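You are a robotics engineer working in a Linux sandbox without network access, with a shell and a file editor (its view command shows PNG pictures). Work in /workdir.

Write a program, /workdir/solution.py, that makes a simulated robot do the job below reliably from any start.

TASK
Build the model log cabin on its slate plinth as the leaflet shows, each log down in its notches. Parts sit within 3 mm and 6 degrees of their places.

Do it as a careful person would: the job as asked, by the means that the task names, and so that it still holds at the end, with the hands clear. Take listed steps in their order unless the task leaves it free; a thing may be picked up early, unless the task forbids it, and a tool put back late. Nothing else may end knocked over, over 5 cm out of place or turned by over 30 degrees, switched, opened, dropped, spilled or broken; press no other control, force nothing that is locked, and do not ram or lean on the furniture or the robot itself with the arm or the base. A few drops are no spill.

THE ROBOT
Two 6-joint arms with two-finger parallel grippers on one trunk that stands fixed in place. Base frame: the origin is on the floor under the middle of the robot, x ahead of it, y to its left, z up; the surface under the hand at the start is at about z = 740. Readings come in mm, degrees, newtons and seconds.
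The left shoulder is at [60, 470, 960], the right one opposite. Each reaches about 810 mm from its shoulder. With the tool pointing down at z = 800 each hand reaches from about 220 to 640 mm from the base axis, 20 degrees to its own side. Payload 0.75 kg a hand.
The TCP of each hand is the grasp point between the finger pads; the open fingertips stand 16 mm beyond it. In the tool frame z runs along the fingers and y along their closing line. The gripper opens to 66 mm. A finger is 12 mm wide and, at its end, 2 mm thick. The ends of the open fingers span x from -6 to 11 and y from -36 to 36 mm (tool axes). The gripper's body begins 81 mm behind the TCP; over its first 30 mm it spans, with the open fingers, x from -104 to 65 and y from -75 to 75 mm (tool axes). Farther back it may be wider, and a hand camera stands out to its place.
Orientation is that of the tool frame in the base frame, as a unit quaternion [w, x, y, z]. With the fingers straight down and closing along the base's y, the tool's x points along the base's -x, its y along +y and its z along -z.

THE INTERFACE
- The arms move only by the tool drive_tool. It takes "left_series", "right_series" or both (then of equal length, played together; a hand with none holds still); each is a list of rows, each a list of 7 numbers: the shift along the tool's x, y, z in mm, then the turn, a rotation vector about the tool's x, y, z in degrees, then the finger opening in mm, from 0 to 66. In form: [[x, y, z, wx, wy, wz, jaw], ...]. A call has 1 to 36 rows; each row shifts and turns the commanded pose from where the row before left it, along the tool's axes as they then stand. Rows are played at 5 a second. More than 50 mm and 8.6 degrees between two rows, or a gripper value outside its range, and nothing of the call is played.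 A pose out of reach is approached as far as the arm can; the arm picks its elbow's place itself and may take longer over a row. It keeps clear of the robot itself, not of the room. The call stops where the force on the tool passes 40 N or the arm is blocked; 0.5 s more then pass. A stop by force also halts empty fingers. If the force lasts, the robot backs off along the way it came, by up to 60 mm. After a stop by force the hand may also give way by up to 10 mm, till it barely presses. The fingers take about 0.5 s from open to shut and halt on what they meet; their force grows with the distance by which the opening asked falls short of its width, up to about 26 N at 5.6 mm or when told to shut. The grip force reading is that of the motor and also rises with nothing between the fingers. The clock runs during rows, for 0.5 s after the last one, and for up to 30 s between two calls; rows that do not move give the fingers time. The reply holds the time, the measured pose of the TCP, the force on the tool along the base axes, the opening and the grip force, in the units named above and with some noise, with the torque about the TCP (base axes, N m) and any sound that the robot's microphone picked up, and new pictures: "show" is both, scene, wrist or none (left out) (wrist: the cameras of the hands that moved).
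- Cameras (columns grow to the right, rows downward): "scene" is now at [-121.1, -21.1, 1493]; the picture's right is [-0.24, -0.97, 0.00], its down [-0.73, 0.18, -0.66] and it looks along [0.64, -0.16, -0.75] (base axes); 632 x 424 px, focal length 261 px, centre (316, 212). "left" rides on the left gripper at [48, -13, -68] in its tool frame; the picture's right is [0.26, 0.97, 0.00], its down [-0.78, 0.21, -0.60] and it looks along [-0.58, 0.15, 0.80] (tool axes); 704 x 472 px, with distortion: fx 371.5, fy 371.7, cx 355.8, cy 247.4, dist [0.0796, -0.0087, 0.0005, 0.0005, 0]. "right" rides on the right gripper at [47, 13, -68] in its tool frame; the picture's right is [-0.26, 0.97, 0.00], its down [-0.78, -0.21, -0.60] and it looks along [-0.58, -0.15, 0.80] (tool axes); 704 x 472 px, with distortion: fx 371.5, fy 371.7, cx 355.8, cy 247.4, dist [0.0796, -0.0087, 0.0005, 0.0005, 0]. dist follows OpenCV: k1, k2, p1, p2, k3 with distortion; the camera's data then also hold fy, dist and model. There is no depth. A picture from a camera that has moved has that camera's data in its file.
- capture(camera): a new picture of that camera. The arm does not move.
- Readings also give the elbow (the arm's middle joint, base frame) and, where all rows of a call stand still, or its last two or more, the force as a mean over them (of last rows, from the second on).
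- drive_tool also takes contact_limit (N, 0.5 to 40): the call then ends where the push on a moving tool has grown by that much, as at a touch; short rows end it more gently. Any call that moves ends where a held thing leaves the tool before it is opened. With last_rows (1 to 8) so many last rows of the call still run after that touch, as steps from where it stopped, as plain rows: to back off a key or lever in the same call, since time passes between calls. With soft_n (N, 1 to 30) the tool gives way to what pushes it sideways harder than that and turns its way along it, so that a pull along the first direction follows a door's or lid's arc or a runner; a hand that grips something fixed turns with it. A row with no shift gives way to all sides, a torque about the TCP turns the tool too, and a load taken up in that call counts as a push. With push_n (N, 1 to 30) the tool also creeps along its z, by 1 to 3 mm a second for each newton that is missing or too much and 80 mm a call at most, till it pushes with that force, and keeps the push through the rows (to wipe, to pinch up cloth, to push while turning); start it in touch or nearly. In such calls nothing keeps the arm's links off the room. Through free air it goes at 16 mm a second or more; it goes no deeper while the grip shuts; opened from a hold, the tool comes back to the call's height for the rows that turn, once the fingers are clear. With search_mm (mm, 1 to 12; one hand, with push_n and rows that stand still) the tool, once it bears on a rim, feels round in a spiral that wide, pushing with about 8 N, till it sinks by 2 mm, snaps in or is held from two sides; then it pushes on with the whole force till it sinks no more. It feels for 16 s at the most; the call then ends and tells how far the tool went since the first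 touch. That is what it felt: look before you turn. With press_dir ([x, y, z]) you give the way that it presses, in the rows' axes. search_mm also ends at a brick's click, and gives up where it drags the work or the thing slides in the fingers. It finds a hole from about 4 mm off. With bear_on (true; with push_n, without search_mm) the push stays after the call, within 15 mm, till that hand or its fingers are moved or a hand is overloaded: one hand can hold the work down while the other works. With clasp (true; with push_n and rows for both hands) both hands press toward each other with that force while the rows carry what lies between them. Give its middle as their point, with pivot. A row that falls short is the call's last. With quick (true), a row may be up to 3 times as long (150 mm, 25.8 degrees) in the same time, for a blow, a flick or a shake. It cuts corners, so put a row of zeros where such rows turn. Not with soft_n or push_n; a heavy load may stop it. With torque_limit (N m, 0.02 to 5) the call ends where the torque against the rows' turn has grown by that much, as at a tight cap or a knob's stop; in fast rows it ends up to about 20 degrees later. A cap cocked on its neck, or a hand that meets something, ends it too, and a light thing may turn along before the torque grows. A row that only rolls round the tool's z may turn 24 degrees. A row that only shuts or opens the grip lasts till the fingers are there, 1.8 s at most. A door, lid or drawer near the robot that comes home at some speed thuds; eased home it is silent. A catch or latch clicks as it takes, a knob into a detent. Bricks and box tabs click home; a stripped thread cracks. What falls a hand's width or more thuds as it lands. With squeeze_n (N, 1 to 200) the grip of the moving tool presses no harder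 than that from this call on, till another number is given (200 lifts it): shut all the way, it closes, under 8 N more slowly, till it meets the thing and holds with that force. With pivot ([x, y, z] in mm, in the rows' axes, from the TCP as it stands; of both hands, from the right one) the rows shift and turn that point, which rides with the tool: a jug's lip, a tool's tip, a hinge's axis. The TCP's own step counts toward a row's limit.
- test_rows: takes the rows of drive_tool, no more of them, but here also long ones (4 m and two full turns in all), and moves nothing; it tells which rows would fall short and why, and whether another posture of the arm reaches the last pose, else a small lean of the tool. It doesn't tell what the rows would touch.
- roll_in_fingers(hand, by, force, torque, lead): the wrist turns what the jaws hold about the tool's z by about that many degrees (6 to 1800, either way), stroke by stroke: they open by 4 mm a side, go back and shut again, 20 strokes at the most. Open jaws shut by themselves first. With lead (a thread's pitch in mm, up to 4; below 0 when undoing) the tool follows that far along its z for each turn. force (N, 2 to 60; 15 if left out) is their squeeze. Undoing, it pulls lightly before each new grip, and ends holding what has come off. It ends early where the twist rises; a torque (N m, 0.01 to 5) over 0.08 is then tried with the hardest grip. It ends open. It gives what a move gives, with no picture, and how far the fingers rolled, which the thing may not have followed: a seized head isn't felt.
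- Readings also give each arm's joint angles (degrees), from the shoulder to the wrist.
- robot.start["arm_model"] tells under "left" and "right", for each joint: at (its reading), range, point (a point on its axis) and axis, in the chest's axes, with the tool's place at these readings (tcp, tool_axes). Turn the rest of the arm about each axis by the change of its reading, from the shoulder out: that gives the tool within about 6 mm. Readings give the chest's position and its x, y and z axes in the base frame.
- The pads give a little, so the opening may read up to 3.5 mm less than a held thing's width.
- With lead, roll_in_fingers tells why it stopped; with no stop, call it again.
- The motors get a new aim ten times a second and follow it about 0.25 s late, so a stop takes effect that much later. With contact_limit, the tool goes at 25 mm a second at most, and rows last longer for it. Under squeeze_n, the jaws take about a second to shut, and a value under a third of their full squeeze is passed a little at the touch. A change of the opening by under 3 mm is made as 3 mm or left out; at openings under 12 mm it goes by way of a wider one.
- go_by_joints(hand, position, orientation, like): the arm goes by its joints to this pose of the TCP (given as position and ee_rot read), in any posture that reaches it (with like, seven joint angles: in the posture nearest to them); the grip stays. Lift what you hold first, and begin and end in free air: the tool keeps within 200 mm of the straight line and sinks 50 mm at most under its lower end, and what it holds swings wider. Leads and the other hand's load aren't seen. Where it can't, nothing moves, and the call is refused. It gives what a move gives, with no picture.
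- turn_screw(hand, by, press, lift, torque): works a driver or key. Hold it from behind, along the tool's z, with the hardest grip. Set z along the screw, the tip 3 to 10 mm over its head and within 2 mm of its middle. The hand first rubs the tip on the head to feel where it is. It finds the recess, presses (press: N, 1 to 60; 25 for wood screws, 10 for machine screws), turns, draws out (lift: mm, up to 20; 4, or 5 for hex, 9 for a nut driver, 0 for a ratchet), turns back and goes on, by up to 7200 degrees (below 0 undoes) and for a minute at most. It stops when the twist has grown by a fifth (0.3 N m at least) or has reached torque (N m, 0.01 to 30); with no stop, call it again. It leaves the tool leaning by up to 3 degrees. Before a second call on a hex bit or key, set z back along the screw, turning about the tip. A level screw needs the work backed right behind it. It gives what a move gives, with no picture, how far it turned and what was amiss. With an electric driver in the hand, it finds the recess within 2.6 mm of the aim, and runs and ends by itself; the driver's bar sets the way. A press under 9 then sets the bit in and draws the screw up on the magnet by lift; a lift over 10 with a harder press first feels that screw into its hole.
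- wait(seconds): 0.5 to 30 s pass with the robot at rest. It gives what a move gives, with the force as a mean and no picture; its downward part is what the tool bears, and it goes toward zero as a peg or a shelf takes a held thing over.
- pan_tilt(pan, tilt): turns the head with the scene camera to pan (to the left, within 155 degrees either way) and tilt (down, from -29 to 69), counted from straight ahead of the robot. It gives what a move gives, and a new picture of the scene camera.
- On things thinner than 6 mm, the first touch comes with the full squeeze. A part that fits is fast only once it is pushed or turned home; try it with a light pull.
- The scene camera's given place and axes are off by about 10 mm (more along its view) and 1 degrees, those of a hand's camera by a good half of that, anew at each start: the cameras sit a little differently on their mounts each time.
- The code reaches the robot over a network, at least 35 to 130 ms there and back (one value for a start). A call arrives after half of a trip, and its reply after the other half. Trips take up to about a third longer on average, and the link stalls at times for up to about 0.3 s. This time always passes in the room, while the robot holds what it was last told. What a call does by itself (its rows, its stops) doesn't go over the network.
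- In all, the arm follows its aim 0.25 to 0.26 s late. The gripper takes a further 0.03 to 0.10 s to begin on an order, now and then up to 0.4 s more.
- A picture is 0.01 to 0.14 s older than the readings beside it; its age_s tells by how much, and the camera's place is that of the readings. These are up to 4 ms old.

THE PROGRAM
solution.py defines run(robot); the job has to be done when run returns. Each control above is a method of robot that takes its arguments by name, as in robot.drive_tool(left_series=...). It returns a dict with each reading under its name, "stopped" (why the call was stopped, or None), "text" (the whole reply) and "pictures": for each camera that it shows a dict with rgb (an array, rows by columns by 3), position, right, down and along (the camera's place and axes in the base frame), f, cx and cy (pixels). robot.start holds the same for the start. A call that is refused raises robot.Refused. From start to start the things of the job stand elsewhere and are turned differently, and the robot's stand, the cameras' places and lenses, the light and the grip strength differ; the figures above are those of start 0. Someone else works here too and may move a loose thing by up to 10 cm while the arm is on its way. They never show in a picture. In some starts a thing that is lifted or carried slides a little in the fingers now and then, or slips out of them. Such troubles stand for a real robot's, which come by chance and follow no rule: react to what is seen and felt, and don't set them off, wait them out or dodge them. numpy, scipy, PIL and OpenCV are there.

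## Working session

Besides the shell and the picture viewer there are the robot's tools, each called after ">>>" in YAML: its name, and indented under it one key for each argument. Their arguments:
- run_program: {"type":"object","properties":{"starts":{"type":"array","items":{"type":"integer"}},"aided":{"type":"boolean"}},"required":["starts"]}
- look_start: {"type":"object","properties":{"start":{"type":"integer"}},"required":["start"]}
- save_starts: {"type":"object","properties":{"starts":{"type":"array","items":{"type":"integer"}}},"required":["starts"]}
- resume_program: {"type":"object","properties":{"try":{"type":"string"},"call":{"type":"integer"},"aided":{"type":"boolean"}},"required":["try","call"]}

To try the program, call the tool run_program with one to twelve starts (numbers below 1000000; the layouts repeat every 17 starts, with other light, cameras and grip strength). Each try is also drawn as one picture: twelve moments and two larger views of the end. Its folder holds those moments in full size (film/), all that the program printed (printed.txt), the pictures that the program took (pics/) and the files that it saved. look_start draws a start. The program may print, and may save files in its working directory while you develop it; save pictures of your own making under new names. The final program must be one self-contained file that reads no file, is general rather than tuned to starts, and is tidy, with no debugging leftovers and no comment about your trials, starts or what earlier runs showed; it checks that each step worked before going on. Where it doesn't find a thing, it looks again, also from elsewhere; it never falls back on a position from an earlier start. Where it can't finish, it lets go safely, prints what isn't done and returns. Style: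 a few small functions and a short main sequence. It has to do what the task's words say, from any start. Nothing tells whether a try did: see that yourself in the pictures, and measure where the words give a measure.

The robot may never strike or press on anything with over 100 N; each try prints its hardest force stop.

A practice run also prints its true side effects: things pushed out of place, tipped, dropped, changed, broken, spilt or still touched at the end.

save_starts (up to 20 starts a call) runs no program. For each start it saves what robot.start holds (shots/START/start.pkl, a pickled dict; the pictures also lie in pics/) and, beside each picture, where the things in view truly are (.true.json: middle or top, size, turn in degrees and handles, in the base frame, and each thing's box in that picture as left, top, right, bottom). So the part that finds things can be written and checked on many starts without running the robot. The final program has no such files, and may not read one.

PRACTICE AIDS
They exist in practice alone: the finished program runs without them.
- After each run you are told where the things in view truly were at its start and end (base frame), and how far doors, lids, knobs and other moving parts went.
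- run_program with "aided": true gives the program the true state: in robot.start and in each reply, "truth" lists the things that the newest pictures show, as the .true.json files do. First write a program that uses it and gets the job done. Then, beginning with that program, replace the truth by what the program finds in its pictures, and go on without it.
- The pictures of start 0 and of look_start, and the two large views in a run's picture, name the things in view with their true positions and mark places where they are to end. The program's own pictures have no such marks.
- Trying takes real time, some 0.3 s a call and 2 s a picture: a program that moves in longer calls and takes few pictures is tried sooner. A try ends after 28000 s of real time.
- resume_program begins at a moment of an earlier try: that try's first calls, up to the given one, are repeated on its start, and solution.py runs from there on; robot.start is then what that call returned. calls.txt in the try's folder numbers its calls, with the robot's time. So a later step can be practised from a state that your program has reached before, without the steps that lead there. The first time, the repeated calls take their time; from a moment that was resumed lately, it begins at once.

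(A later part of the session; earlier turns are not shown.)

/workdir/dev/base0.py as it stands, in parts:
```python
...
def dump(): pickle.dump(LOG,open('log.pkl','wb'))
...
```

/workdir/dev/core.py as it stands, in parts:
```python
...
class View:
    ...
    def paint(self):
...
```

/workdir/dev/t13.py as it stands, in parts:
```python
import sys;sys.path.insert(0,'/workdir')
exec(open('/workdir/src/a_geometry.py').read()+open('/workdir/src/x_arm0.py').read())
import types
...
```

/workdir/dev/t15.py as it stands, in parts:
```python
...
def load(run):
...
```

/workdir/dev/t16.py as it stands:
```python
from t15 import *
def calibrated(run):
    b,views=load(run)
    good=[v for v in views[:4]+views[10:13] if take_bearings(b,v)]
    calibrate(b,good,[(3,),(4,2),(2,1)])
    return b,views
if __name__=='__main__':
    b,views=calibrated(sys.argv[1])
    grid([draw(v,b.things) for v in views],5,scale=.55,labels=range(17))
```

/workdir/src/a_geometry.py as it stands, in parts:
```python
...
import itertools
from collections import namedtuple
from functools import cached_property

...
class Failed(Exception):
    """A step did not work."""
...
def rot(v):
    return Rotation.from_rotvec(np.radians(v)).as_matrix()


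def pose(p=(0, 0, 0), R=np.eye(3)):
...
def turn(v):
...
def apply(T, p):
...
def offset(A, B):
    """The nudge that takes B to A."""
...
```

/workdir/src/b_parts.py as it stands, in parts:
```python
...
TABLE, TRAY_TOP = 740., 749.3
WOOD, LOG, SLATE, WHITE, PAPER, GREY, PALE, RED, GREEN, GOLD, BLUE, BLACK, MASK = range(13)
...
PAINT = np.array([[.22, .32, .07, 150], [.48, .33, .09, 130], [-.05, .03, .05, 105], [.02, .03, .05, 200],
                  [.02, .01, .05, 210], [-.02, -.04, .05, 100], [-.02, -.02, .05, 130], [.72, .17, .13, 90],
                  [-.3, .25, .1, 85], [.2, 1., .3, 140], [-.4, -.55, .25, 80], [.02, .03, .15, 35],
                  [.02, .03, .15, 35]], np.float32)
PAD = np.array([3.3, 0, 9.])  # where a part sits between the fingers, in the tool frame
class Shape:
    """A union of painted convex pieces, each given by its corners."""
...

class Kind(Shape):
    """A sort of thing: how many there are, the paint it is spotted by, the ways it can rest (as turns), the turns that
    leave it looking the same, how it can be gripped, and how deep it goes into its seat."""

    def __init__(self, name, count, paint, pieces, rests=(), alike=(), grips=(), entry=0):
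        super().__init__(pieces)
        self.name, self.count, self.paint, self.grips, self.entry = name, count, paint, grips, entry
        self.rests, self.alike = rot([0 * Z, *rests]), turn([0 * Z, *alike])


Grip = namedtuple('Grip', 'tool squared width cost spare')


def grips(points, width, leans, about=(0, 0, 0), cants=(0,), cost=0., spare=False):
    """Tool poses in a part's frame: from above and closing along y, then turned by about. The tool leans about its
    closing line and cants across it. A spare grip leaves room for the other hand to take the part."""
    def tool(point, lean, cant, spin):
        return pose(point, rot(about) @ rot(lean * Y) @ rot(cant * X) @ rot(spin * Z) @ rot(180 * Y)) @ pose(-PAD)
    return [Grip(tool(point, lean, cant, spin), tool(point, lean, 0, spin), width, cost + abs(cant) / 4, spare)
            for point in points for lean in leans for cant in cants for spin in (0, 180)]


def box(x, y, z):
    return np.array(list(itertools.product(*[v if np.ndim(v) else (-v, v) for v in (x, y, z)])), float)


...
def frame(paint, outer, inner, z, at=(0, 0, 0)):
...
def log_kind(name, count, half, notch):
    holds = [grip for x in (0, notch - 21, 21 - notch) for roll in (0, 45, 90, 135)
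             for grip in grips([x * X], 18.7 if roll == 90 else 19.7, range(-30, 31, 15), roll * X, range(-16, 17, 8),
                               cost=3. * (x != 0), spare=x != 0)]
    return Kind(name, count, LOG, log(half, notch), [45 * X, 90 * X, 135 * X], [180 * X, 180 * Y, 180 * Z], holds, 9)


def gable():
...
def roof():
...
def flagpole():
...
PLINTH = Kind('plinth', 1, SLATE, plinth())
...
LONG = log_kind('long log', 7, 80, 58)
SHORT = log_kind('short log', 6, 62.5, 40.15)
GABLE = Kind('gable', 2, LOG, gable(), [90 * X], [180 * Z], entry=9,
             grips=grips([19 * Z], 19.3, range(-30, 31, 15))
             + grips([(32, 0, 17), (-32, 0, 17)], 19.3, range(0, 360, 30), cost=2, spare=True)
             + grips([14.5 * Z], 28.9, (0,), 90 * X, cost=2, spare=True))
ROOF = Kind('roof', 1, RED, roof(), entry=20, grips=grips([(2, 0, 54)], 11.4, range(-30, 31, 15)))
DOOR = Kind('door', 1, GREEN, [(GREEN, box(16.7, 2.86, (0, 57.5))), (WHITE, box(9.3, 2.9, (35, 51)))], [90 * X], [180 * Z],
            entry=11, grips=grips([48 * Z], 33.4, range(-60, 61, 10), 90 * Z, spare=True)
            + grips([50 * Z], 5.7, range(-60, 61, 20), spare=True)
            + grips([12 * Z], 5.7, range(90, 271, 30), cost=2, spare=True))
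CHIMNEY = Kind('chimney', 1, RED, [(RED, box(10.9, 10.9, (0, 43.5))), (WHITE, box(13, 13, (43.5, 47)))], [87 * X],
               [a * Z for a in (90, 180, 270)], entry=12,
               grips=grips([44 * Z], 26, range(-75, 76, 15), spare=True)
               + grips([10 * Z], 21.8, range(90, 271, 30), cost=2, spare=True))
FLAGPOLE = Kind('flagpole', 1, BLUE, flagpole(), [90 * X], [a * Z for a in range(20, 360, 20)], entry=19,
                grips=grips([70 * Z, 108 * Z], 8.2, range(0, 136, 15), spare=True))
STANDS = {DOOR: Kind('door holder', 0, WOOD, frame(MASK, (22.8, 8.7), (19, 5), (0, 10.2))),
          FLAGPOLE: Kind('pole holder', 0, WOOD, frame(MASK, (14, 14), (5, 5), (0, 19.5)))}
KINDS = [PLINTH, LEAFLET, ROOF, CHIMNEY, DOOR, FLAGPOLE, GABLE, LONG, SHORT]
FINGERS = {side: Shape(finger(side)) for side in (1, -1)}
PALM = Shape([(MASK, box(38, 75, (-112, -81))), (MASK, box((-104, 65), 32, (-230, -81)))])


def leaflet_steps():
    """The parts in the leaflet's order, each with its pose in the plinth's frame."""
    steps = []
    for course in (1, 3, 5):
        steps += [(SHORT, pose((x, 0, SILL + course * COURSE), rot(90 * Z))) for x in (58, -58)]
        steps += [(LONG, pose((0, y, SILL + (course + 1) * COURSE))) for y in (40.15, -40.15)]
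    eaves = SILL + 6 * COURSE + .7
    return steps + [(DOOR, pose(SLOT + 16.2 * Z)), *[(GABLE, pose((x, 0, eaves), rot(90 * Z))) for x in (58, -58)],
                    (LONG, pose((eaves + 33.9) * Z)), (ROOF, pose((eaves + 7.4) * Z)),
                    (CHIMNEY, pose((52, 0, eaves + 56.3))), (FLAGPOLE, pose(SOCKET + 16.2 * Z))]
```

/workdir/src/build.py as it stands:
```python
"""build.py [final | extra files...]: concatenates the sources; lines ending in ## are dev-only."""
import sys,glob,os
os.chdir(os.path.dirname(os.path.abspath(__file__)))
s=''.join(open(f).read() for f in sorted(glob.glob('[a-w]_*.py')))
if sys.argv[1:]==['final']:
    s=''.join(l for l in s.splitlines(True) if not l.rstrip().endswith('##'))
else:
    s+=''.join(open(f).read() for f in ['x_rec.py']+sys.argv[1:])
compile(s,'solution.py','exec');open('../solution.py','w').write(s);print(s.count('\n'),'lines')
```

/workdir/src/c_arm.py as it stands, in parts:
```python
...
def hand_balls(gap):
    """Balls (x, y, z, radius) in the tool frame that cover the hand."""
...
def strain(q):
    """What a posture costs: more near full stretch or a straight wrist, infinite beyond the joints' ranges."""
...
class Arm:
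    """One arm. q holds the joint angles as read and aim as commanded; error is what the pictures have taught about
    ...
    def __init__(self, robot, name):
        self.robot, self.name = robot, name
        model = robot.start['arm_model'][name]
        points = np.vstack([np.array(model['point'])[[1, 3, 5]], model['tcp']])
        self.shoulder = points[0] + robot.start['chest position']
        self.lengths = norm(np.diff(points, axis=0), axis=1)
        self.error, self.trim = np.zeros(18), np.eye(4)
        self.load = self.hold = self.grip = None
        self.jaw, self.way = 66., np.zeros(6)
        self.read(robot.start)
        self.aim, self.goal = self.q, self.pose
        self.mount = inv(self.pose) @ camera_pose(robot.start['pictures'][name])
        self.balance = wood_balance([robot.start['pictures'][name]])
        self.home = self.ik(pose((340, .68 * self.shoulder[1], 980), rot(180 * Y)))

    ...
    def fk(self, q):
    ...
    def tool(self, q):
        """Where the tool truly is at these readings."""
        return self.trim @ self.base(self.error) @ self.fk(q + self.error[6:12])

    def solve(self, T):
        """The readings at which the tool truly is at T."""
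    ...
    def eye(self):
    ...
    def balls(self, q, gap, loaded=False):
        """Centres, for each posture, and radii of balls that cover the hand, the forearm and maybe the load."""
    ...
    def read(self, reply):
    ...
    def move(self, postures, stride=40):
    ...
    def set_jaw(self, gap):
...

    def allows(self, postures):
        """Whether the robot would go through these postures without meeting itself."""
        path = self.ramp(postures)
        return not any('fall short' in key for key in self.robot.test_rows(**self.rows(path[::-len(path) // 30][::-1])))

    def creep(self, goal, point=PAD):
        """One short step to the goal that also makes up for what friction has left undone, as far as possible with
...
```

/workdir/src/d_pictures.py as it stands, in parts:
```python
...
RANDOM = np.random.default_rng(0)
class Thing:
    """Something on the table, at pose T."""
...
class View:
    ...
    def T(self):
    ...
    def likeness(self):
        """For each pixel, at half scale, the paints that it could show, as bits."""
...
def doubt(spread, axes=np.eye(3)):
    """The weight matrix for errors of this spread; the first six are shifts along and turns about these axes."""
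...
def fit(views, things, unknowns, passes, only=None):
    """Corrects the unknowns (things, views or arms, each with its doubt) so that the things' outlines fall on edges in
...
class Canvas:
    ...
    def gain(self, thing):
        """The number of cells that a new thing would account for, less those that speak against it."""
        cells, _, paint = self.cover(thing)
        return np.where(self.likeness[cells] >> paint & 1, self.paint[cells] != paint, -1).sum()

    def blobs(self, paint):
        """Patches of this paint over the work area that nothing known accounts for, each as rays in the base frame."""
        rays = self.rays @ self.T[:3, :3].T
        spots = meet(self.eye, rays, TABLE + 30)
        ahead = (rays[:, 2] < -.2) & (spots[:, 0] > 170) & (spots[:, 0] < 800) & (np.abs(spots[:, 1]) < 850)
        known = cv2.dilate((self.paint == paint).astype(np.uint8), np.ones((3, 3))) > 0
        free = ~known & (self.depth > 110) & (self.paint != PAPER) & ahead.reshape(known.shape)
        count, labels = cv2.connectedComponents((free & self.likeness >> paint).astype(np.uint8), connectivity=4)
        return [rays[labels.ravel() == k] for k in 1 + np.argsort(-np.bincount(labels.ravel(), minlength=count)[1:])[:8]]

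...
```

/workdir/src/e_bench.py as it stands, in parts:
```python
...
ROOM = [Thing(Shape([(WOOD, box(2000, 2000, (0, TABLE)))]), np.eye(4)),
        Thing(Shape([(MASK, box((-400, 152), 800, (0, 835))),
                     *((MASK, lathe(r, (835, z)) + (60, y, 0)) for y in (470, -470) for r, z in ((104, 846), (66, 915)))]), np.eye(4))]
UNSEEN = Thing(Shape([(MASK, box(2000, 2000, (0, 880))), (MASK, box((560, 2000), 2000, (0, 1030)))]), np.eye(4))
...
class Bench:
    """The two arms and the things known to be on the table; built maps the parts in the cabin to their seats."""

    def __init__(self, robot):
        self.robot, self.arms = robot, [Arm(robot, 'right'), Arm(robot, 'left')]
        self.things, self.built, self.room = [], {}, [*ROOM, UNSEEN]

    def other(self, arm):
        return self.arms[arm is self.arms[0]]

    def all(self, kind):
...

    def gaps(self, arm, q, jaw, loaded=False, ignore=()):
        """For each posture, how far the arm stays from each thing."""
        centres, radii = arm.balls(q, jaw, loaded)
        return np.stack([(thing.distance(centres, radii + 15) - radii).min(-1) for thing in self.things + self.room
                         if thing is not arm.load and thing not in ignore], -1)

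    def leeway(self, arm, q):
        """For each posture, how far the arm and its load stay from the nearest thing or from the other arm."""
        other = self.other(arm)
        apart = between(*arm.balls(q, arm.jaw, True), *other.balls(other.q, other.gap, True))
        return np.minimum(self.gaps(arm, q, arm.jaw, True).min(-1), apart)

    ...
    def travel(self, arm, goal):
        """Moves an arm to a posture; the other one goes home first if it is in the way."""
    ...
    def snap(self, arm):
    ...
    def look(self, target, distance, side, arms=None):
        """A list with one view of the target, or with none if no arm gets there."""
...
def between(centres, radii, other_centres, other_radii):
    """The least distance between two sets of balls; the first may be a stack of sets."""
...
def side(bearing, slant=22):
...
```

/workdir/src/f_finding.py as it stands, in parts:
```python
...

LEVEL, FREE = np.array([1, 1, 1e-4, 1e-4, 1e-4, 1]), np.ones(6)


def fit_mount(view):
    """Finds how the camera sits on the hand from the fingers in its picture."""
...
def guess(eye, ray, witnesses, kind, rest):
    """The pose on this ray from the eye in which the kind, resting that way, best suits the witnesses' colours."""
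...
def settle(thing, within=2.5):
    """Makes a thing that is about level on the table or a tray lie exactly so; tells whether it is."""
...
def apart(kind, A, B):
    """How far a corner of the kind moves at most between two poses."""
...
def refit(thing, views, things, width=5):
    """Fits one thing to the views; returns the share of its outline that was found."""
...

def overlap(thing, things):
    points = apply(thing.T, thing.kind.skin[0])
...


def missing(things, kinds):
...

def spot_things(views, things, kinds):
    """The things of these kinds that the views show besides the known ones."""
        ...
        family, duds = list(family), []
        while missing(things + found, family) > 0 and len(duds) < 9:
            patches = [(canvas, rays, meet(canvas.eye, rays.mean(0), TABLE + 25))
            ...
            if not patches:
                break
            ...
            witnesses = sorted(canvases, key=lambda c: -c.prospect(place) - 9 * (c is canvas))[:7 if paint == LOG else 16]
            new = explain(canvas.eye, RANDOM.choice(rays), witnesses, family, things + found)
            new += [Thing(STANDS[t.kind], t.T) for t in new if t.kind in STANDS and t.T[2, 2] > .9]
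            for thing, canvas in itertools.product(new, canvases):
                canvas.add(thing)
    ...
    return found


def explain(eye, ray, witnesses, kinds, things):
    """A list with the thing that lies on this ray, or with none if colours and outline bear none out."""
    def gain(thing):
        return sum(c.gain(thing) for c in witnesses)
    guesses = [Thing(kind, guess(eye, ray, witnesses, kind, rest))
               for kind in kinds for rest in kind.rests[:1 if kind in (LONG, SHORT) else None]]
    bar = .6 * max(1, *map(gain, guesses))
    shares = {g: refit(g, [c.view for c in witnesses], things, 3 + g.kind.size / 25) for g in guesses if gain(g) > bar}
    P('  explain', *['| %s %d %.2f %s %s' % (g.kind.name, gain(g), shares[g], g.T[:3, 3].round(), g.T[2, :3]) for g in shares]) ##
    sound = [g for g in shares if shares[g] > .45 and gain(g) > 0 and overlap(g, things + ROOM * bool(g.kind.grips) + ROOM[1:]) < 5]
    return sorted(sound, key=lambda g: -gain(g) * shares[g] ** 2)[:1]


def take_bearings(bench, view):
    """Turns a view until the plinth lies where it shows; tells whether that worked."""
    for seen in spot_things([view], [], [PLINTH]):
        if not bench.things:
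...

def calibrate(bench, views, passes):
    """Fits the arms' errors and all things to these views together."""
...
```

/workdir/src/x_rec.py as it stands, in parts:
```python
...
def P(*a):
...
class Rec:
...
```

```bash
cd /workdir/src; python - <<'EOF'
s=open('f_finding.py').read()
a=s.index("def explain");b=s.index("def take_bearings")
s=s[:a]+'''def explain(eye, ray, witnesses, kinds, things):
    """A list with the thing that lies on this ray, or with none if colours and outline bear none out."""
    def gain(thing, paint=slice(None)):
        return sum(c.gain(thing)[paint].sum() for c in witnesses)
    guesses = [Thing(kind, guess(eye, ray, witnesses, kind, rest))
               for kind in kinds for rest in kind.rests[:1 if kind in (LONG, SHORT) else None]]
    guesses += [Thing(g.kind, pose(g.middle, rot(180 * Z)) @ pose(-g.middle) @ g.T) for g in guesses if g.kind in (PLINTH, ROOF)]
    bar = .6 * max(1, *map(gain, guesses))
    shares = {g: refit(g, [c.view for c in witnesses], things, 3 + g.kind.size / 25) for g in guesses if gain(g) > bar}
    P('  explain', *['| %s %d/%d %.2f %s %s' % (g.kind.name, gain(g), gain(g, g.kind.paint), shares[g], g.T[:3, 3].round(), g.T[2, :3]) for g in shares]) ##
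    sound = [g for g in shares if shares[g] > .45 and gain(g, g.kind.paint) > 0
             and (not g.kind.grips or overlap(g, things + ROOM) < 5)]
    return sorted(sound, key=lambda g: -gain(g) * shares[g] ** 2)[:1]


'''+s[b:]
s=s.replace("RANDOM.choice(rays), witnesses","rays[int(len(rays) * RANDOM.uniform(.3, .7))], witnesses")
open('f_finding.py','w').write(s)
s=open('d_pictures.py').read()
s=s.replace('''        """The number of cells that a new thing would account for, less those that speak against it."""''','''        """For each paint, the number of cells that a new thing would account for, less those that speak against it."""''')
s=s.replace("return np.where(self.likeness[cells] >> paint & 1, self.paint[cells] != paint, -1).sum()","return np.bincount(paint, np.where(self.likeness[cells] >> paint & 1, self.paint[cells] != paint, -1), len(PAINT))")
open('d_pictures.py','w').write(s)
EOF
python build.py; cd ../dev
export OMP_NUM_THREADS=1 OPENBLAS_NUM_THREADS=1; for n in 3 6 8 10 11 13; do echo 009_start$n; done | xargs -P2 -I{} sh -c 'python t14.py {} > /tmp/{}.txt 2>&1'; tail -qn 2 /tmp/009_start*.txt;  grep -hE "explain.*(flag|door|chim|roof)" /tmp/009_start*.txt | cut -c1-220; tail -n 12 /tmp/009_start11.txt
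```

```text
961 lines
MISSING []
vs truth [  6.74 -14.98  -0.35] [1.73 1.15 0.  ]
MISSING [('gable', 1)]
vs truth [ 7.25 -5.53 -0.37] [49.83  1.96  0.28]
MISSING [('flagpole', 1), ('long log', 1)]
vs truth [ 0.14 13.42 -0.35] [53.05  2.33  0.  ]
MISSING [('gable', 1), ('short log', 1)]
vs truth [-26.99  16.7   -0.99] [70.09 19.77  8.66]
MISSING []
vs truth [ 4.54 -4.2  -0.32] [1.91 1.06 0.36]
MISSING []
vs truth [ 4.38 -3.3  -0.35] [1.1  1.37 0.  ]
  explain | roof 4257/377 0.72 [ 570. -648.  746.] [ 0.01 -0.06  1.  ] | roof 3422/-38 0.50 [ 570. -648.  746.] [-0.02  0.06  1.  ]
  explain | chimney 643/137 0.67 [386.   6. 749.] [0. 0. 1.]
  explain | door 463/418 0.54 [436. -42. 750.] [ 0.01 -0.07  1.  ]
  explain | flagpole 99/30 0.60 [581. -38. 749.] [ 0. -0.  1.]
  explain | roof 6457/872 0.72 [ 470. -591.  749.] [-0.  0.  1.] | roof 5169/188 0.46 [ 470. -591.  749.] [ 0. -0.  1.]
  explain | chimney 309/296 0.69 [401. -76. 740.] [0. 0. 1.]
  explain | door 582/512 0.53 [365.  -9. 750.] [-0.02 -0.04  1.  ]
  explain | flagpole 236/21 0.56 [510.  -7. 749.] [0. 0. 1.]
  explain | roof 1786/962 0.68 [ 423. -598.  746.] [-0.    0.07  1.  ]
  explain | chimney 544/461 0.66 [240. -24. 751.] [-0.    1.    0.05]
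  explain | door 400/399 0.55 [305.  12. 749.] [0. 0. 1.]
  explain | flagpole 13/-46 0.21 [ 545. -113.  755.] [ 0.16  0.99 -0.07]
  explain | flagpole -5/-43 0.20 [ 545. -113.  756.] [ 0.01  0.99 -0.12]
  explain | flagpole 42/-25 0.17 [ 542. -161.  746.] [-0.02  1.    0.03]
  explain | flagpole -52/-41 0.13 [ 547. -147.  752.] [ 0.14  0.99 -0.09]
  explain | flagpole 237/0 0.59 [ 545. -118.  756.] [ 0.02  0.99 -0.14]
  explain | flagpole 36/-38 0.19 [ 539. -113.  762.] [0.08 1.   0.03]
  explain | flagpole 36/-47 0.21 [ 538. -108.  766.] [0.14 0.98 0.17]
  explain | flagpole 188/-40 0.26 [ 541. -143.  757.] [-0.03  0.99 -0.13]
  explain | flagpole 90/0 0.28 [ 545. -172.  750.] [-0.04  1.   -0.08]
  explain | flagpole 23/0 0.36 [551. -94. 747.] [ 0.11  0.99 -0.03]
  explain | roof 6241/844 0.72 [ 330. -691.  749.] [-0.  0.  1.] | roof 4958/212 0.47 [ 330. -690.  749.] [ 0. -0.  1.]
  explain | chimney 930/611 0.72 [ 316. -147.  750.] [-0.02  0.9   0.44]
  explain | door 459/421 0.51 [ 262. -116.  749.] [ 0. -0.  1.]
  explain | flagpole 52/0 0.60 [ 516. -270.  753.] [ 0.16  0.99 -0.03]
  explain | flagpole -83/-25 0.07 [ 531. -189.  754.] [ 0.01  1.   -0.05]
  explain | flagpole -50/-24 0.26 [ 529. -189.  752.] [ 0.17  0.99 -0.04]
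  explain | flagpole 126/0 0.65 [ 517. -270.  755.] [ 0.02  1.   -0.06]
  explain | flagpole 35/-1 0.00 [508. 395. 754.] [0.03 1.   0.05]
  explain | flagpole 54/11 0.49 [ 407. -112.  749.] [0. 0. 1.]
  explain | roof 6606/757 0.73 [ 483. -528.  747.] [-0.   -0.07  1.  ] | roof 5102/3 0.53 [ 483. -528.  747.] [0.   0.07 1.  ]
  explain | chimney 885/244 0.73 [315.  23. 740.] [ 0. -0.  1.]
  explain | door 605/544 0.48 [363.  91. 749.] [-0. -0.  1.]
  explain | flagpole 295/35 0.57 [508.  83. 749.] [0. 0. 1.]
  explain | roof 5295/804 0.74 [ 467. -724.  748.] [-0.    0.06  1.  ] | roof 4004/204 0.48 [ 467. -724.  748.] [ 0.   -0.06  1.  ]
  explain | chimney 289/115 0.77 [ 216. -174.  740.] [0. 0. 1.]
  explain | door 552/478 0.58 [ 315. -120.  750.] [ 0.01 -0.07  1.  ]
  explain | flagpole 152/21 0.58 [ 460. -113.  749.] [-0.  0.  1.]
  explain | gable 727/727 0.50 [486. 149. 737.] [-0.19 -0.51  0.84] | long log 1060/1060 0.69 [473. 165. 759.] [0. 0. 1.] | short log 911/911 0.66 [472. 148. 759.] [ 0. -0.  1.]
  explain | long log 740/740 0.61 [ 389. -462.  759.] [-0.  0.  1.] | short log 959/959 0.76 [ 389. -444.  759.] [-0.  0.  1.]
  explain | long log 454/454 0.65 [ 494. -462.  758.] [ 0.   -0.2   0.98] | short log 588/588 0.79 [ 493. -444.  758.] [-0.   -0.16  0.99]
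  explain | long log 925/925 0.68 [ 337. -462.  759.] [-0.  0.  1.] | short log 1097/1097 0.76 [ 337. -445.  759.] [-0.  0.  1.]
  explain | gable 653/653 0.69 [ 285. -599.  749.] [-0. -0.  1.] | long log 409/409 0.44 [ 278. -617.  752.] [0.14 0.18 0.97] | short log 441/441 0.45 [ 279. -601.  756.] [0.14 0.04 0.99]
  explain | long log 384/384 0.69 [ 546. -462.  757.] [0.01 0.02 1.  ] | short log 484/484 0.77 [ 545. -444.  759.] [0. 0. 1.]
  explain | gable 433/433 0.36 [ 278. -590.  742.] [ 0.25 -0.15  0.96] | gable 415/415 0.45 [ 294. -599.  755.] [0.   0.99 0.13] | long log 418/418 0.42 [ 278. -617.  752.] [0.15 0.03 0.99] | short log 447/447 0.46 [ 280. -600.  757.] [ 0.13 -0.03  0.99]
36.97217059135437
view err [0.12 0.08 0.12 0.04 0.03 0.05 0.12] [0.34 0.14 0.31 0.09 0.06 0.1  0.41] -0.18826765557613087
plinth 0.80 z740.0  | leaflet 0.78 z740.0  | roof 0.74 z749.3  | chimney 0.76 z740.0  | door 0.72 z749.3  | door holder 0.00 z750.5 [-0.02 -0.04  1.  ] | flagpole 0.73 z749.3  | pole holder 0.00 z749.3  | gable 0.78 z749.3  | short log 0.79 z758.6  | long log 0.77 z758.6  | long log 0.77 z749.4  | short log 0.79 z758.6  | long log 0.77 z758.6  | long log 0.78 z758.7  | long log 0.79 z758.6  | long log 0.79 z758.7  | long log 0.79 z758.7  | short log 0.79 z758.6  | short log 0.79 z758.6  | short log 0.78 z758.6  | short log 0.78 z758.6  | short log 0.46 z757.0 [ 0.14 -0.02  0.99]
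MISSING [('gable', 1)]
vs truth [ 7.25 -5.53 -0.37] [49.83  1.96  0.28]
```

```bash
cd /workdir/src; python - <<'EOF'
import re
def sub(s,a,b,new):
    i=s.index(a);j=s.index(b,i) if b else len(s);return s[:i]+new+s[j:]
s=open('b_parts.py').read()
s=sub(s,"class Kind(Shape)","def box(",'''class Kind(Shape):
    """A sort of thing: how many there are, the paint it is spotted by, the ways it can rest and the turns that leave it
    looking the same, how it can be gripped, and how deep it goes into its seat."""

    def __init__(self, name, count, paint, pieces, rests=(), alike=(), grips=(), entry=0):
        super().__init__(pieces)
        self.name, self.count, self.paint, self.grips, self.entry = name, count, paint, grips, entry
        self.rests, self.alike = rot([0 * Z, *rests]), turn([0 * Z, *alike])
        if grips:
            tools, self.widths, self.costs = map(np.array, zip(*grips))
            self.tools = self.alike[:, None] @ tools


def grips(points, width, leans, about=(0, 0, 0), cost=0.):
    """Tool pose in a part's frame, width and cost of grips from above that close along y, lean about that line and are
    then turned by about."""
    return [(pose(point, rot(about) @ rot(lean * Y) @ rot(spin * Z) @ rot(180 * Y)) @ pose(-PAD), width, cost)
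            for point in points for lean in leans for spin in (0, 180)]


''')
s=sub(s,"    holds = [grip","    return Kind(name",'''    holds = [grip for x in (0, notch - 21, 21 - notch) for roll in (0, 45, 90, 135)
             for grip in grips([x * X], 19.7, range(-30, 31, 15), roll * X, cost=3. * (x != 0))]
''')
s=sub(s,"GABLE = Kind","STANDS =",'''GABLE = Kind('gable', 2, LOG, gable(), [90 * X], [180 * Z], entry=9,
             grips=grips([19 * Z], 19.3, range(-30, 31, 15)) + grips([14.5 * Z], 28.9, [0], 90 * X, cost=3)
             + grips([(32, 0, 17), (-32, 0, 17)], 19.3, range(0, 360, 30), cost=3))
ROOF = Kind('roof', 1, RED, roof(), entry=20, grips=grips([(2, 0, 56)], 11.4, range(-30, 31, 15)))
DOOR = Kind('door', 1, GREEN, [(GREEN, box(16.7, 2.86, (0, 57.5))), (WHITE, box(9.3, 2.9, (35, 51)))], [90 * X], [180 * Z],
            entry=11, grips=grips([48 * Z], 33.4, range(-60, 61, 10), 90 * Z) + grips([(0, 4.5, 40)], 33.4, [90], 90 * Z, 3)
            + grips([50 * Z], 5.7, range(-60, 61, 20)) + grips([10 * Z], 5.7, range(90, 271, 30), cost=2))
CHIMNEY = Kind('chimney', 1, RED, [(RED, box(10.9, 10.9, (0, 43.5))), (WHITE, box(13, 13, (43.5, 47)))], [87 * X],
               [a * Z for a in (90, 180, 270)], entry=12,
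               grips=grips([44 * Z], 26, range(-90, 91, 15)) + grips([12 * Z], 21.8, range(60, 301, 30), cost=2))
FLAGPOLE = Kind('flagpole', 1, BLUE, flagpole(), [90 * X], [a * Z for a in range(20, 360, 20)], entry=19,
                grips=grips([70 * Z, 108 * Z], 8.2, range(0, 121, 15)))
''')
s=s.replace("PALM = Shape([(MASK, box(38, 75, (-112, -81))), (MASK,","PALM = Shape([(BLACK, box(38, 75, (-112, -81))), (BLACK,")
s=s.replace("def leaflet_steps():\n","def leaflet_steps():\n").rstrip('\n')+"\n\n\nSTEPS = leaflet_steps()\n"
open('b_parts.py','w').write(s)
s=open('a_geometry.py').read().replace("from collections import namedtuple\n","").replace("import cached_property","import cache, cached_property")
open('a_geometry.py','w').write(s)
s=open('c_arm.py').read()
s=s.replace("self.error, self.trim = np.zeros(18), np.eye(4)\n        self.load = self.hold = self.grip = None","self.error, self.load, self.hold = np.zeros(18), None, None").replace("self.trim @ ","")
s=s.replace('''    def allows(self''','''    def resync(self):
        """Makes sure that the robot's aim is the one reckoned here, which a stop leaves in doubt."""
        T = self.fk(self.aim)
        self.read(self.robot.go_by_joints(hand=self.name, position=T[:3, 3].tolist(),
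                                          orientation=np.roll(Rotation.from_matrix(T[:3, :3]).as_quat(), 1).tolist()))

    def allows(self''')
open('c_arm.py','w').write(s)
s=open('d_pictures.py').read()
s=s.replace('''        known = cv2.dilate((self.paint == paint).astype(np.uint8), np.ones((3, 3))) > 0
        free = ~known & (self.depth > 110) & (self.paint != PAPER) & ahead.reshape(known.shape)
''','''        known = (self.paint == paint) | (self.paint == PAPER) | (self.depth < 110)
        free = (cv2.dilate(known.astype(np.uint8), np.ones((3, 3))) == 0) & ahead.reshape(known.shape)
''')
open('d_pictures.py','w').write(s)
s=open('e_bench.py').read()
s=sub(s,"    def gaps(","    def leeway",'''    def gaps(self, arm, q, jaw, loaded=False, things=None):
        """For each posture, how far the arm stays from each thing."""
        centres, radii = arm.balls(q, jaw, loaded)
        return np.stack([(thing.distance(centres, radii + 15) - radii).min(-1)
                         for thing in (things or self.things) + self.room if thing is not arm.load], -1)

''')
s=s.replace("built maps the parts in the cabin to their seats","built maps the steps done to their parts").replace("apart = between","aside = between").replace("min(-1), apart)","min(-1), aside)")
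open('e_bench.py','w').write(s)
s=open('f_finding.py').read()
s=s.replace("            new += [Thing(STANDS[t.kind], t.T) for t in new if t.kind in STANDS and t.T[2, 2] > .9]\n","            new += [stand for thing in new for stand in stands(thing)]\n")
s=s.replace("def spot_things(",'''def stands(thing):
    """The holder that an upright door or flagpole stands in."""
    return [Thing(STANDS[thing.kind], thing.T)] if thing.kind in STANDS and thing.T[2, 2] > .9 else []


def spot_things(''')
s=s.replace("things, 3 + g.kind.size / 25) for g in guesses if gain(g) > bar}","things + stands(g), 3 + g.kind.size / 25)\n              for g in guesses if gain(g) > bar and gain(g, g.kind.paint) > 0}").replace("shares[g] > .45","shares[g] > SEEN").replace("len(duds) < 9","len(duds) < 14")
s=s.replace("np.ones(6)\n","np.ones(6)\nSEEN = .55  # the share of its outline that a thing must show\n",1)
s=sub(s,"def take_bearings","def calibrate","")
s+='''

def take_bearings(bench):
    """Finds the plinth, and from the views of it how each arm errs."""
    for y in (-200, 200, -500, 500, -350, 0, 350):
        for first in spot_things(bench.look((430, y, TABLE), 400, side(180, 10)), [], [PLINTH]):
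            views = [view for arm in bench.arms for bearing in (180, 270, 0, 90)
                     for view in bench.look(first.middle + 50 * side(bearing, 90), 380, side(bearing), [arm])]
            seen = {view: plinth.T for view in views for plinth in spot_things([view], [], [PLINTH])}
            poses = np.array([first.T, *seen.values()])
            plinth = Thing(PLINTH, min(poses, key=lambda T: apart(PLINTH, T, poses).sum()))
            settle(plinth, np.inf)
            views = [view for view in seen if apart(PLINTH, seen[view], plinth.T) < 75]
            P('bearings', [(v.arm.name, round(apart(PLINTH, seen[v], plinth.T))) for v in seen]) ##
            if len(views) > 3 and {view.arm for view in views} == set(bench.arms):
                for view in views:
                    view.error[:6] = offset(plinth.T @ inv(seen[view]) @ view.T, view.T)
                bench.things = [plinth]
                calibrate(bench, views, [(3,), (4, 2), (2, 1)])
                return views
    raise Failed('the plinth is not to be seen')


def sweep(bench, number):
    """Views of the table on both sides of the plinth; each further sweep is wider and from other sides."""
    ys = np.clip(bench.plinth.T[1, 3] + np.linspace(-1, 1, 8 + number) * (420 + 80 * number), -800, 800)
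    rows = [(270, 0, ys), (500 + 30 * number, 180, ys[::-1])]
    return [view for x, bearing, row in rows for k, y in enumerate(row)
            for view in bench.look((x, y, TABLE), 300, side(bearing + 40 * (-1) ** (k + number), 20 + 5 * number))]


def survey(bench, views=()):
    """Finds all loose things anew, looking again until the kit adds up."""
    known = [bench.plinth, *bench.built.values(), *(arm.load for arm in bench.arms if arm.load)]
    bench.room, bench.things, views = [*ROOM, UNSEEN], list(known), list(views)
    for number in range(4):
        views += sweep(bench, number)
        for _ in range(2):
            bench.things += spot_things(views, bench.things, KINDS)
            shares = calibrate(bench, views, [(5, 3), (2, 1.2)])
            P('survey', ' | '.join('%s %.2f' % (t.kind.name, shares[t]) for t in shares)) ##
            sure = [t for t in bench.things[len(known):] if shares[t] > SEEN and missing(bench.things, [t.kind]) >= 0
                    and (t.kind.paint != LOG or shares[t] > .88 * np.median(list(shares.values())))]
            bench.things = known + sure + [stand for thing in sure for stand in stands(thing)]
            if not missing(bench.things, KINDS):
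                break
        if not missing(bench.things, KINDS):
            break
    for log in sure:
        try_sides(log, sorted(views, key=lambda view: norm(view.T[:3, 3] - log.middle))[:6], bench.things)
    bench.room = ROOM
'''
s=s.replace("def overlap(",'''def try_sides(thing, views, things, width=3):
    """Like refit, but also tries a log on its other sides."""
    fits = []
    for roll in thing.kind.rests if thing.kind in (LONG, SHORT) else [np.eye(3)]:
        trial = Thing(thing.kind, thing.T @ pose(R=roll))
        fits.append((refit(trial, views, [t for t in things if t is not thing], width), trial.T))
    P('  sides', thing.kind.name, *['%.3f/%.2f' % (f[0], f[1][2, 2]) for f in fits]) ##
    share, thing.T = max(fits, key=lambda f: f[0] + .01 * f[1][2, 2] ** 4)
    return share


def overlap(''')
open('f_finding.py','w').write(s)
EOF
cat > g_planning.py <<'EOF'


# ---------------------------------------------------------------- choosing grips

HOPELESS = 90.  # no plan may cost more


def crowding(gaps):
    return np.maximum(3 - gaps, 0) ** 2 / 3


def back(T, distance):
    return T @ pose(-distance * Z)


def raised(T, height):
    return pose(height * Z) @ T


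def access(bench, arm, tools, jaws, things):
    """What it costs to work at each tool pose with the jaws that wide, among these things."""
    q = arm.solve(np.array([tools, back(tools, 25), back(tools, 60), raised(tools, 50)]))
    cost = strain(q).max(0) + 3 * (1 + tools[..., 2, 2])
    cost[(cost > 25) | (tools[..., 2, 2] > .3)] = np.inf
    for jaw in np.unique(jaws):
        k = np.isfinite(cost) & (jaws == jaw)
        if k.any():
            cost[k] += crowding(np.min([bench.gaps(arm, p[k], jaw, things=things) for p in q[:3]], 0)).sum(-1)
    return cost


@cache
def passing(kind):
    """What it costs to take a part in each way (second and third index) out of each grip (first index)."""
    holder, taker = ([hand_balls(width + more) for width in kind.widths] for more in (0, 20))
    centres = apply(kind.tools, np.array(taker)[..., :3])
    gaps = [between(centres, taker[0][:, 3], apply(tool, balls[:, :3]), balls[:, 3]) for tool, balls in zip(kind.tools[0], holder)]
    facing = np.einsum('gi,sti->gst', kind.tools[0, :, :3, 2], kind.tools[..., :3, 2])
    return 8 + kind.costs + 3 * crowding(np.array(gaps)) + 2 * np.maximum(facing + .6, 0) ** 2


def prospects(bench, part, seat):
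    """For each arm and grip, what it costs to get the part to its seat: at once, and by way of the other hand."""
    kind, things = part.kind, [t for t in bench.things if t is not part]
    direct = {arm: access(bench, arm, seat @ kind.tools, kind.widths + 8, things).min(0) for arm in bench.arms}
    onward = {arm: np.inf for arm in bench.arms}
    for _ in range(3):
        onward = {bench.other(arm): (passing(kind) + np.minimum(direct[arm], onward[arm])).min((1, 2)) for arm in bench.arms}
    return direct, onward


def plan_pick(bench, parts, seat):
    """The best of these parts to pick, with the arm, the grip, the opening, the tool's pose in the part's frame, and
    the roll that the closing fingers will give a log."""
    kind, options = parts[0].kind, []
    cants = np.arange(-16, 17, 8) if kind in (LONG, SHORT) else np.zeros(1)
    rolls = turn(cants[:, None] * X)
    tools = rolls[:, None, None] @ kind.tools
    for part in parts:
        direct, onward = prospects(bench, part, seat)
        floor = Thing(ROOM[0].kind, pose((apply(part.T, kind.corners)[:, 2].min() - TABLE) * Z))
        things = [floor, *(t for t in bench.things if t is not part)]
        for arm, more in itertools.product(bench.arms, (16, 7)):
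            cost = (access(bench, arm, part.T @ tools, kind.widths + more, things) + np.minimum(direct[arm], onward[arm])
                    + kind.costs + np.abs(cants)[:, None, None] / 4 + 14 / more)
            for k in zip(*np.unravel_index(np.argsort(cost, None)[:30], cost.shape)):
                options.append((cost[k], part, arm, k[2], kind.widths[k[2]] + more, tools[k], rolls[k[0]]))
    for cost, part, arm, grip, jaw, tool, roll in sorted(options, key=lambda o: o[0]):
        if cost < HOPELESS and arm.allows([arm.solve(back(part.T @ tool, d)) for d in (60, 30, -3)]):
            P('plan', arm.name, kind.name, part.T[:3, 3], 'cost %.1f grip %d jaw %.0f' % (cost, grip, jaw), arm.solve(part.T @ tool), (part.T @ tool)[:3, 2]) ##
            return part, arm, grip, jaw, tool, roll
    raise Failed(f'there is no way to grip the {kind.name}')


def plan_pass(bench, giver, worth):
    """The giver's posture for handing its part over, the taker's grip, and the taker's pose in the part's frame."""
    taker, kind, options = bench.other(giver), giver.load.kind, []
    costs = passing(kind)[giver.grip] + worth
    places = pose(RANDOM.uniform((300, -90, 840), (420, 90, 1000), (4000, 3)), Rotation.random(4000, RANDOM).as_matrix())
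    q = giver.solve(places)
    ease = (np.maximum(strain(q), strain(giver.solve(back(places, 50)))) + (places[:, 2, 3] - TABLE) / 40
            + np.abs(q - giver.q).max(1) / 100)
    k = np.argsort(ease)[:700]
    k = k[bench.gaps(giver, q[k], 50, True).min(1) > 20]
    for twin, grip in zip(*np.unravel_index(np.argsort(costs, None)[:16], costs.shape)):
        tools = places[k] @ giver.hold @ kind.tools[twin, grip]
        p = taker.solve(np.array([tools, back(tools, 90)]))
        cost = costs[twin, grip] + ease[k] + strain(p).max(0) + np.abs(p[0] - taker.q).max(1) / 100 + np.ptp(p, axis=0).max(1) / 30
        options += [(cost[j], q[k[j]], p[:, j], grip, kind.tools[twin, grip]) for j in np.argsort(cost)[:20]]
    things = [t for t in bench.things if t is not giver.load]
    for cost, q, p, grip, tool in sorted(options, key=lambda o: o[0]):
        if cost < HOPELESS and bench.gaps(taker, p, 50, things=things).min() > 20:
            P('pass', 'cost %.1f grip %d' % (cost, grip), q, p[0], giver.tool(q)[:3, 3]) ##
            return q, grip, tool
    raise Failed(f'there is no way to hand the {kind.name} over')
EOF
cat > h_skills.py <<'EOF'


# ---------------------------------------------------------------- handling the parts

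def steer(arm, goal, within, point=PAD):
    """Creeps to the goal until the given point of the tool is that near, or gives up; returns how far it is off."""
    for _ in range(6):
        off = arm.creep(goal, point)
        P('    creep', off, arm.aim - arm.q) ##
        if norm(off * [1, 1, .5, .5, .5, 1]) < within:
            break
    return off


def grasp(arm, part, grip, tool):
    """Goes in along the fingers, shuts them, and checks that they hold the part."""
    for distance, within in ((28, 3), (17, 1), (8, 2), (0, .8)):
        steer(arm, back(tool, distance), within)
    arm.set_jaw(0)
    P('  gap', arm.gap, part.kind.widths[grip]) ##
    if not -4.5 < arm.gap - part.kind.widths[grip] < 3:
        let_go(arm, part.kind.widths[grip] + 10)
        raise Failed(f'the fingers missed the {part.kind.name}')


def let_go(arm, jaw):
    arm.load = None
    arm.set_jaw(jaw)
    for distance in (6, 16):
        arm.creep(back(arm.goal, distance))
    arm.move([arm.solve(back(arm.goal, 40))], 20)


def take_over(arm, part, grip, T):
    """Notes that the arm now holds the part, whose pose is T or one that looks the same."""
    holds = inv(arm.pose) @ T @ part.kind.alike
    arm.load, arm.grip, arm.hold = part, grip, holds[apart(part.kind, holds, inv(part.kind.tools[0, grip])).argmin()]
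    part.T = arm.pose @ arm.hold


def check_hold(bench, view):
    """Sees how the part sits in the fingers now."""
    arm, part = view.arm, view.load
    share = fit([view], bench.things, {part: doubt([5, .5, 2, 1.5, 4, 1], view.tool[:3, :3])}, [(10, 6), (4, 2), (1.2,)], [part])[part]
    P('  hold %.2f' % share, offset(inv(view.tool) @ part.T, arm.hold), 'vs nominal', offset(inv(view.tool) @ part.T, inv(part.kind.tools[0, arm.grip])), 'call', Rec.n) ##
    arm.hold = inv(view.tool) @ part.T


def pick(bench, parts, seat):
    """Picks one of these parts up; returns the arm that holds it."""
    for _ in range(4):
        part, arm, grip, arm.jaw, tool, roll = plan_pick(bench, parts, seat)
        bench.travel(arm, arm.solve(back(part.T @ tool, 60)))
        before = part.T
        if try_sides(part, [bench.snap(arm)], bench.things, 8) < SEEN:
            break
        P('  seen', offset(part.T, before), 'call', Rec.n) ##
        if apart(part.kind, part.T, before) < 6:
            grasp(arm, part, grip, part.T @ tool)
            take_over(arm, part, grip, part.T @ roll)
            for height in (4, 6, 6, 8):
                arm.creep(raised(arm.goal, height))
            arm.move([arm.solve(raised(arm.goal, 30))], 20)
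            check_hold(bench, bench.snap(arm))
            return arm
    raise Failed(f'the {part.kind.name} is not where it was')


def hand_over(bench, giver, worth):
    """Passes the part to the other hand; returns that arm."""
    taker, part = bench.other(giver), giver.load
    posture, grip, tool = plan_pass(bench, giver, worth)
    bench.travel(giver, posture)
    check_hold(bench, bench.snap(giver))
    taker.jaw = part.kind.widths[grip] + 20
    bench.travel(taker, taker.solve(back(part.T @ tool, 90)))
    taker.move([taker.solve(back(part.T @ tool, 55))])
    seen = Thing(part.kind, part.T)
    share = fit([bench.snap(taker)], [seen], {seen: doubt([5, 5, 5, 2, 2, 2])}, [(16, 10), (6, 4), (2, 1.2)])[seen]
    P('  taker sees %.2f' % share, offset(seen.T, part.T), 'call', Rec.n) ##
    if share < .3:
        raise Failed(f'the {taker.name} hand does not see the {part.kind.name} in the other')
    grasp(taker, part, grip, seen.T @ tool)
    take_over(taker, part, grip, seen.T)
    giver.goal = giver.pose
    let_go(giver, giver.gap + 20)
    bench.travel(giver, giver.home)
    check_hold(bench, bench.snap(taker))
    return taker


def sighted(bench, view):
    """The shift that takes the cabin from where it is reckoned to where this view shows it."""
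    reckoned, cabin = view.T, [bench.plinth, *bench.built.values()]
    shares = fit([view], bench.things, {view: doubt([1.5, 1.5, 1, .3, .3, .4, .2])}, [(6, 4), (3, 2), (1.2,)], cabin)
    P('  cabin', ['%.2f' % shares[t] for t in cabin], view.error) ##
    return reckoned @ inv(view.T)


def place(bench, arm, seat):
    """Sets the held part into its seat and lets go."""
    part, kind = arm.load, arm.load.kind
    jaw, things = kind.widths[arm.grip] + 8, [t for t in bench.things if t is not part]
    seat = seat @ kind.alike[access(bench, arm, seat @ kind.alike @ inv(arm.hold), jaw, things).argmin()]
    bench.travel(arm, arm.solve(raised(seat, kind.entry + 40) @ inv(arm.hold)))
    target = seat
    for height in (16, 5):
        steer(arm, raised(target, kind.entry + height) @ inv(arm.hold), 1.5, arm.hold[:3, 3])
        view = bench.snap(arm)
        target = sighted(bench, view) @ seat
        check_hold(bench, view)
        P('  target', offset(target, seat)) ##
    for height in np.linspace(kind.entry + 1, 0, 4):
        off = steer(arm, raised(target, height) @ inv(arm.hold), .5, arm.hold[:3, 3])
        if off[2] > 2:
            break
    check_hold(bench, bench.snap(arm))
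    let_go(arm, jaw)
    return seat


def inspect(bench, arm, part, seat):
    views = [bench.snap(arm)]
    for s in (1, -1):
        views += bench.look(part.middle, 200, Z + s * seat[:3, 1] + .3 * seat[:3, 0], [arm])
    unknowns = {part: doubt(3 * FREE)} | {view: doubt([1, 1, 1, .3, .3, .3, .2]) for view in views}
    shares = fit(views, bench.things, unknowns, [(6, 4), (3, 2), (1.2,)], [bench.plinth, part, *bench.built.values()])
    P('INSPECT', part.kind.name, '%.2f %.2f' % (shares[part], shares[bench.plinth]), offset(inv(bench.plinth.T) @ part.T, inv(bench.plinth.T) @ seat), 'apart %.1f' % apart(part.kind, part.T, seat), 'call', Rec.n) ##
    return apart(part.kind, part.T, seat) < 3
EOF
cat > i_main.py <<'EOF'


# ---------------------------------------------------------------- the job

def get_ready(bench):
    """Brings both arms home and finds how their cameras sit and tint."""
    for arm in bench.arms[::-1]:
        arm.jaw = 30.
        arm.move([arm.home])
        arm.resync()
        fit_mount(bench.snap(arm))


def build(bench, step):
    kind, seat = STEPS[step][0], bench.plinth.T @ STEPS[step][1]
    P('STEP', step, kind.name, 'call', Rec.n, 'time', Rec.last['time'], 'cpu %.0f' % time.process_time()) ##
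    arm = pick(bench, [t for t in bench.all(kind) if t not in bench.built.values()], seat)
    part = arm.load
    direct, onward = prospects(bench, part, seat)
    while direct[arm][arm.grip] > onward[arm][arm.grip]:
        taker = bench.other(arm)
        arm = hand_over(bench, arm, np.minimum(direct[taker], onward[taker]))
    seat = place(bench, arm, seat)
    inspect(bench, arm, part, seat)
    bench.built[step] = part
    bench.travel(arm, arm.home)


def run(robot):
    robot = Rec(robot) ##
    bench = Bench(robot)
    get_ready(bench)
    survey(bench, take_bearings(bench))
    for step in range(len(STEPS)):
        checkpoint(bench) ##
        build(bench, step)
EOF
cat >> x_rec.py <<'EOF'
NAMED = {k.name: k for k in KINDS + list(STANDS.values())}
class Pk(pickle.Pickler):
    def persistent_id(s, o):
        if isinstance(o, Kind): return o.name
        if isinstance(o, Rec): return 'robot'
        if o is ROOM: return 'room'
        if isinstance(o, type) and o.__name__ in ('Bench', 'Arm', 'Thing', 'View'): return o.__name__
def checkpoint(bench):
    Pk(open('bench_%d.pkl' % Rec.n, 'wb')).dump(bench)
def restore(path, robot):
    u = type('U', (pickle.Unpickler,), dict(persistent_load=lambda s, k: (NAMED | dict(robot=robot, room=ROOM, Bench=Bench, Arm=Arm, Thing=Thing, View=View))[k]))
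    return u(open(path, 'rb')).load()
EOF
python - <<'EOF'
s=open('a_geometry.py').read()
s=s.replace("    return Rotation.from_rotvec(np.radians(v)).as_matrix()","    return Rotation.from_rotvec(np.radians(v).reshape(-1, 3)).as_matrix().reshape(np.shape(v) + (3,))")
open('a_geometry.py','w').write(s)
EOF
python build.py
cd ../dev; cat > t19.py <<'EOF'
from t14 import *
import cProfile,pstats
b,views=survey('009_start8');b.room=ROOM
for a in b.arms: a.q=a.aim=a.home
Arm.allows=lambda s,p:True
for step,(kind,seat) in enumerate(STEPS):
    t=time.time();seat=b.plinth.T@seat
    part,arm,grip,jaw,tool,roll=plan_pick(b,[t for t in b.all(kind) if t not in b.built.values()],seat)
    arm.q=arm.solve(part.T@tool);take_over(arm,part,grip,part.T@roll)
    d,o=prospects(b,part,seat)
    if d[arm][grip]>o[arm][grip]: k=b.other(arm);plan_pass(b,arm,np.minimum(d[k],o[k]))
    arm.load=None;part.T=seat;b.built[step]=part;arm.q=arm.home;print('   t %.1f'%(time.time()-t))
EOF
python t19.py | grep -v -E "explain|bearings" | cut -c1-220
```

```text
1291 linesTraceback (most recent call last):
  File "/workdir/dev/t19.py", line 3, in <module>
    b,views=survey('009_start8');b.room=ROOM
            ~~~~~~^^^^^^^^^^^^^^
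  File "/workdir/dev/t14.py", line 3, in survey
    t0=time.time();b,views=calibrated(run);pl=b.things[0]
                           ~~~~~~~~~~^^^^^
  File "/workdir/dev/t16.py", line 4, in calibrated
    good=[v for v in views[:4]+views[10:13] if take_bearings(b,v)]
                                               ~~~~~~~~~~~~~^^^^^
TypeError: take_bearings() takes 1 positional argument but 2 were given
```

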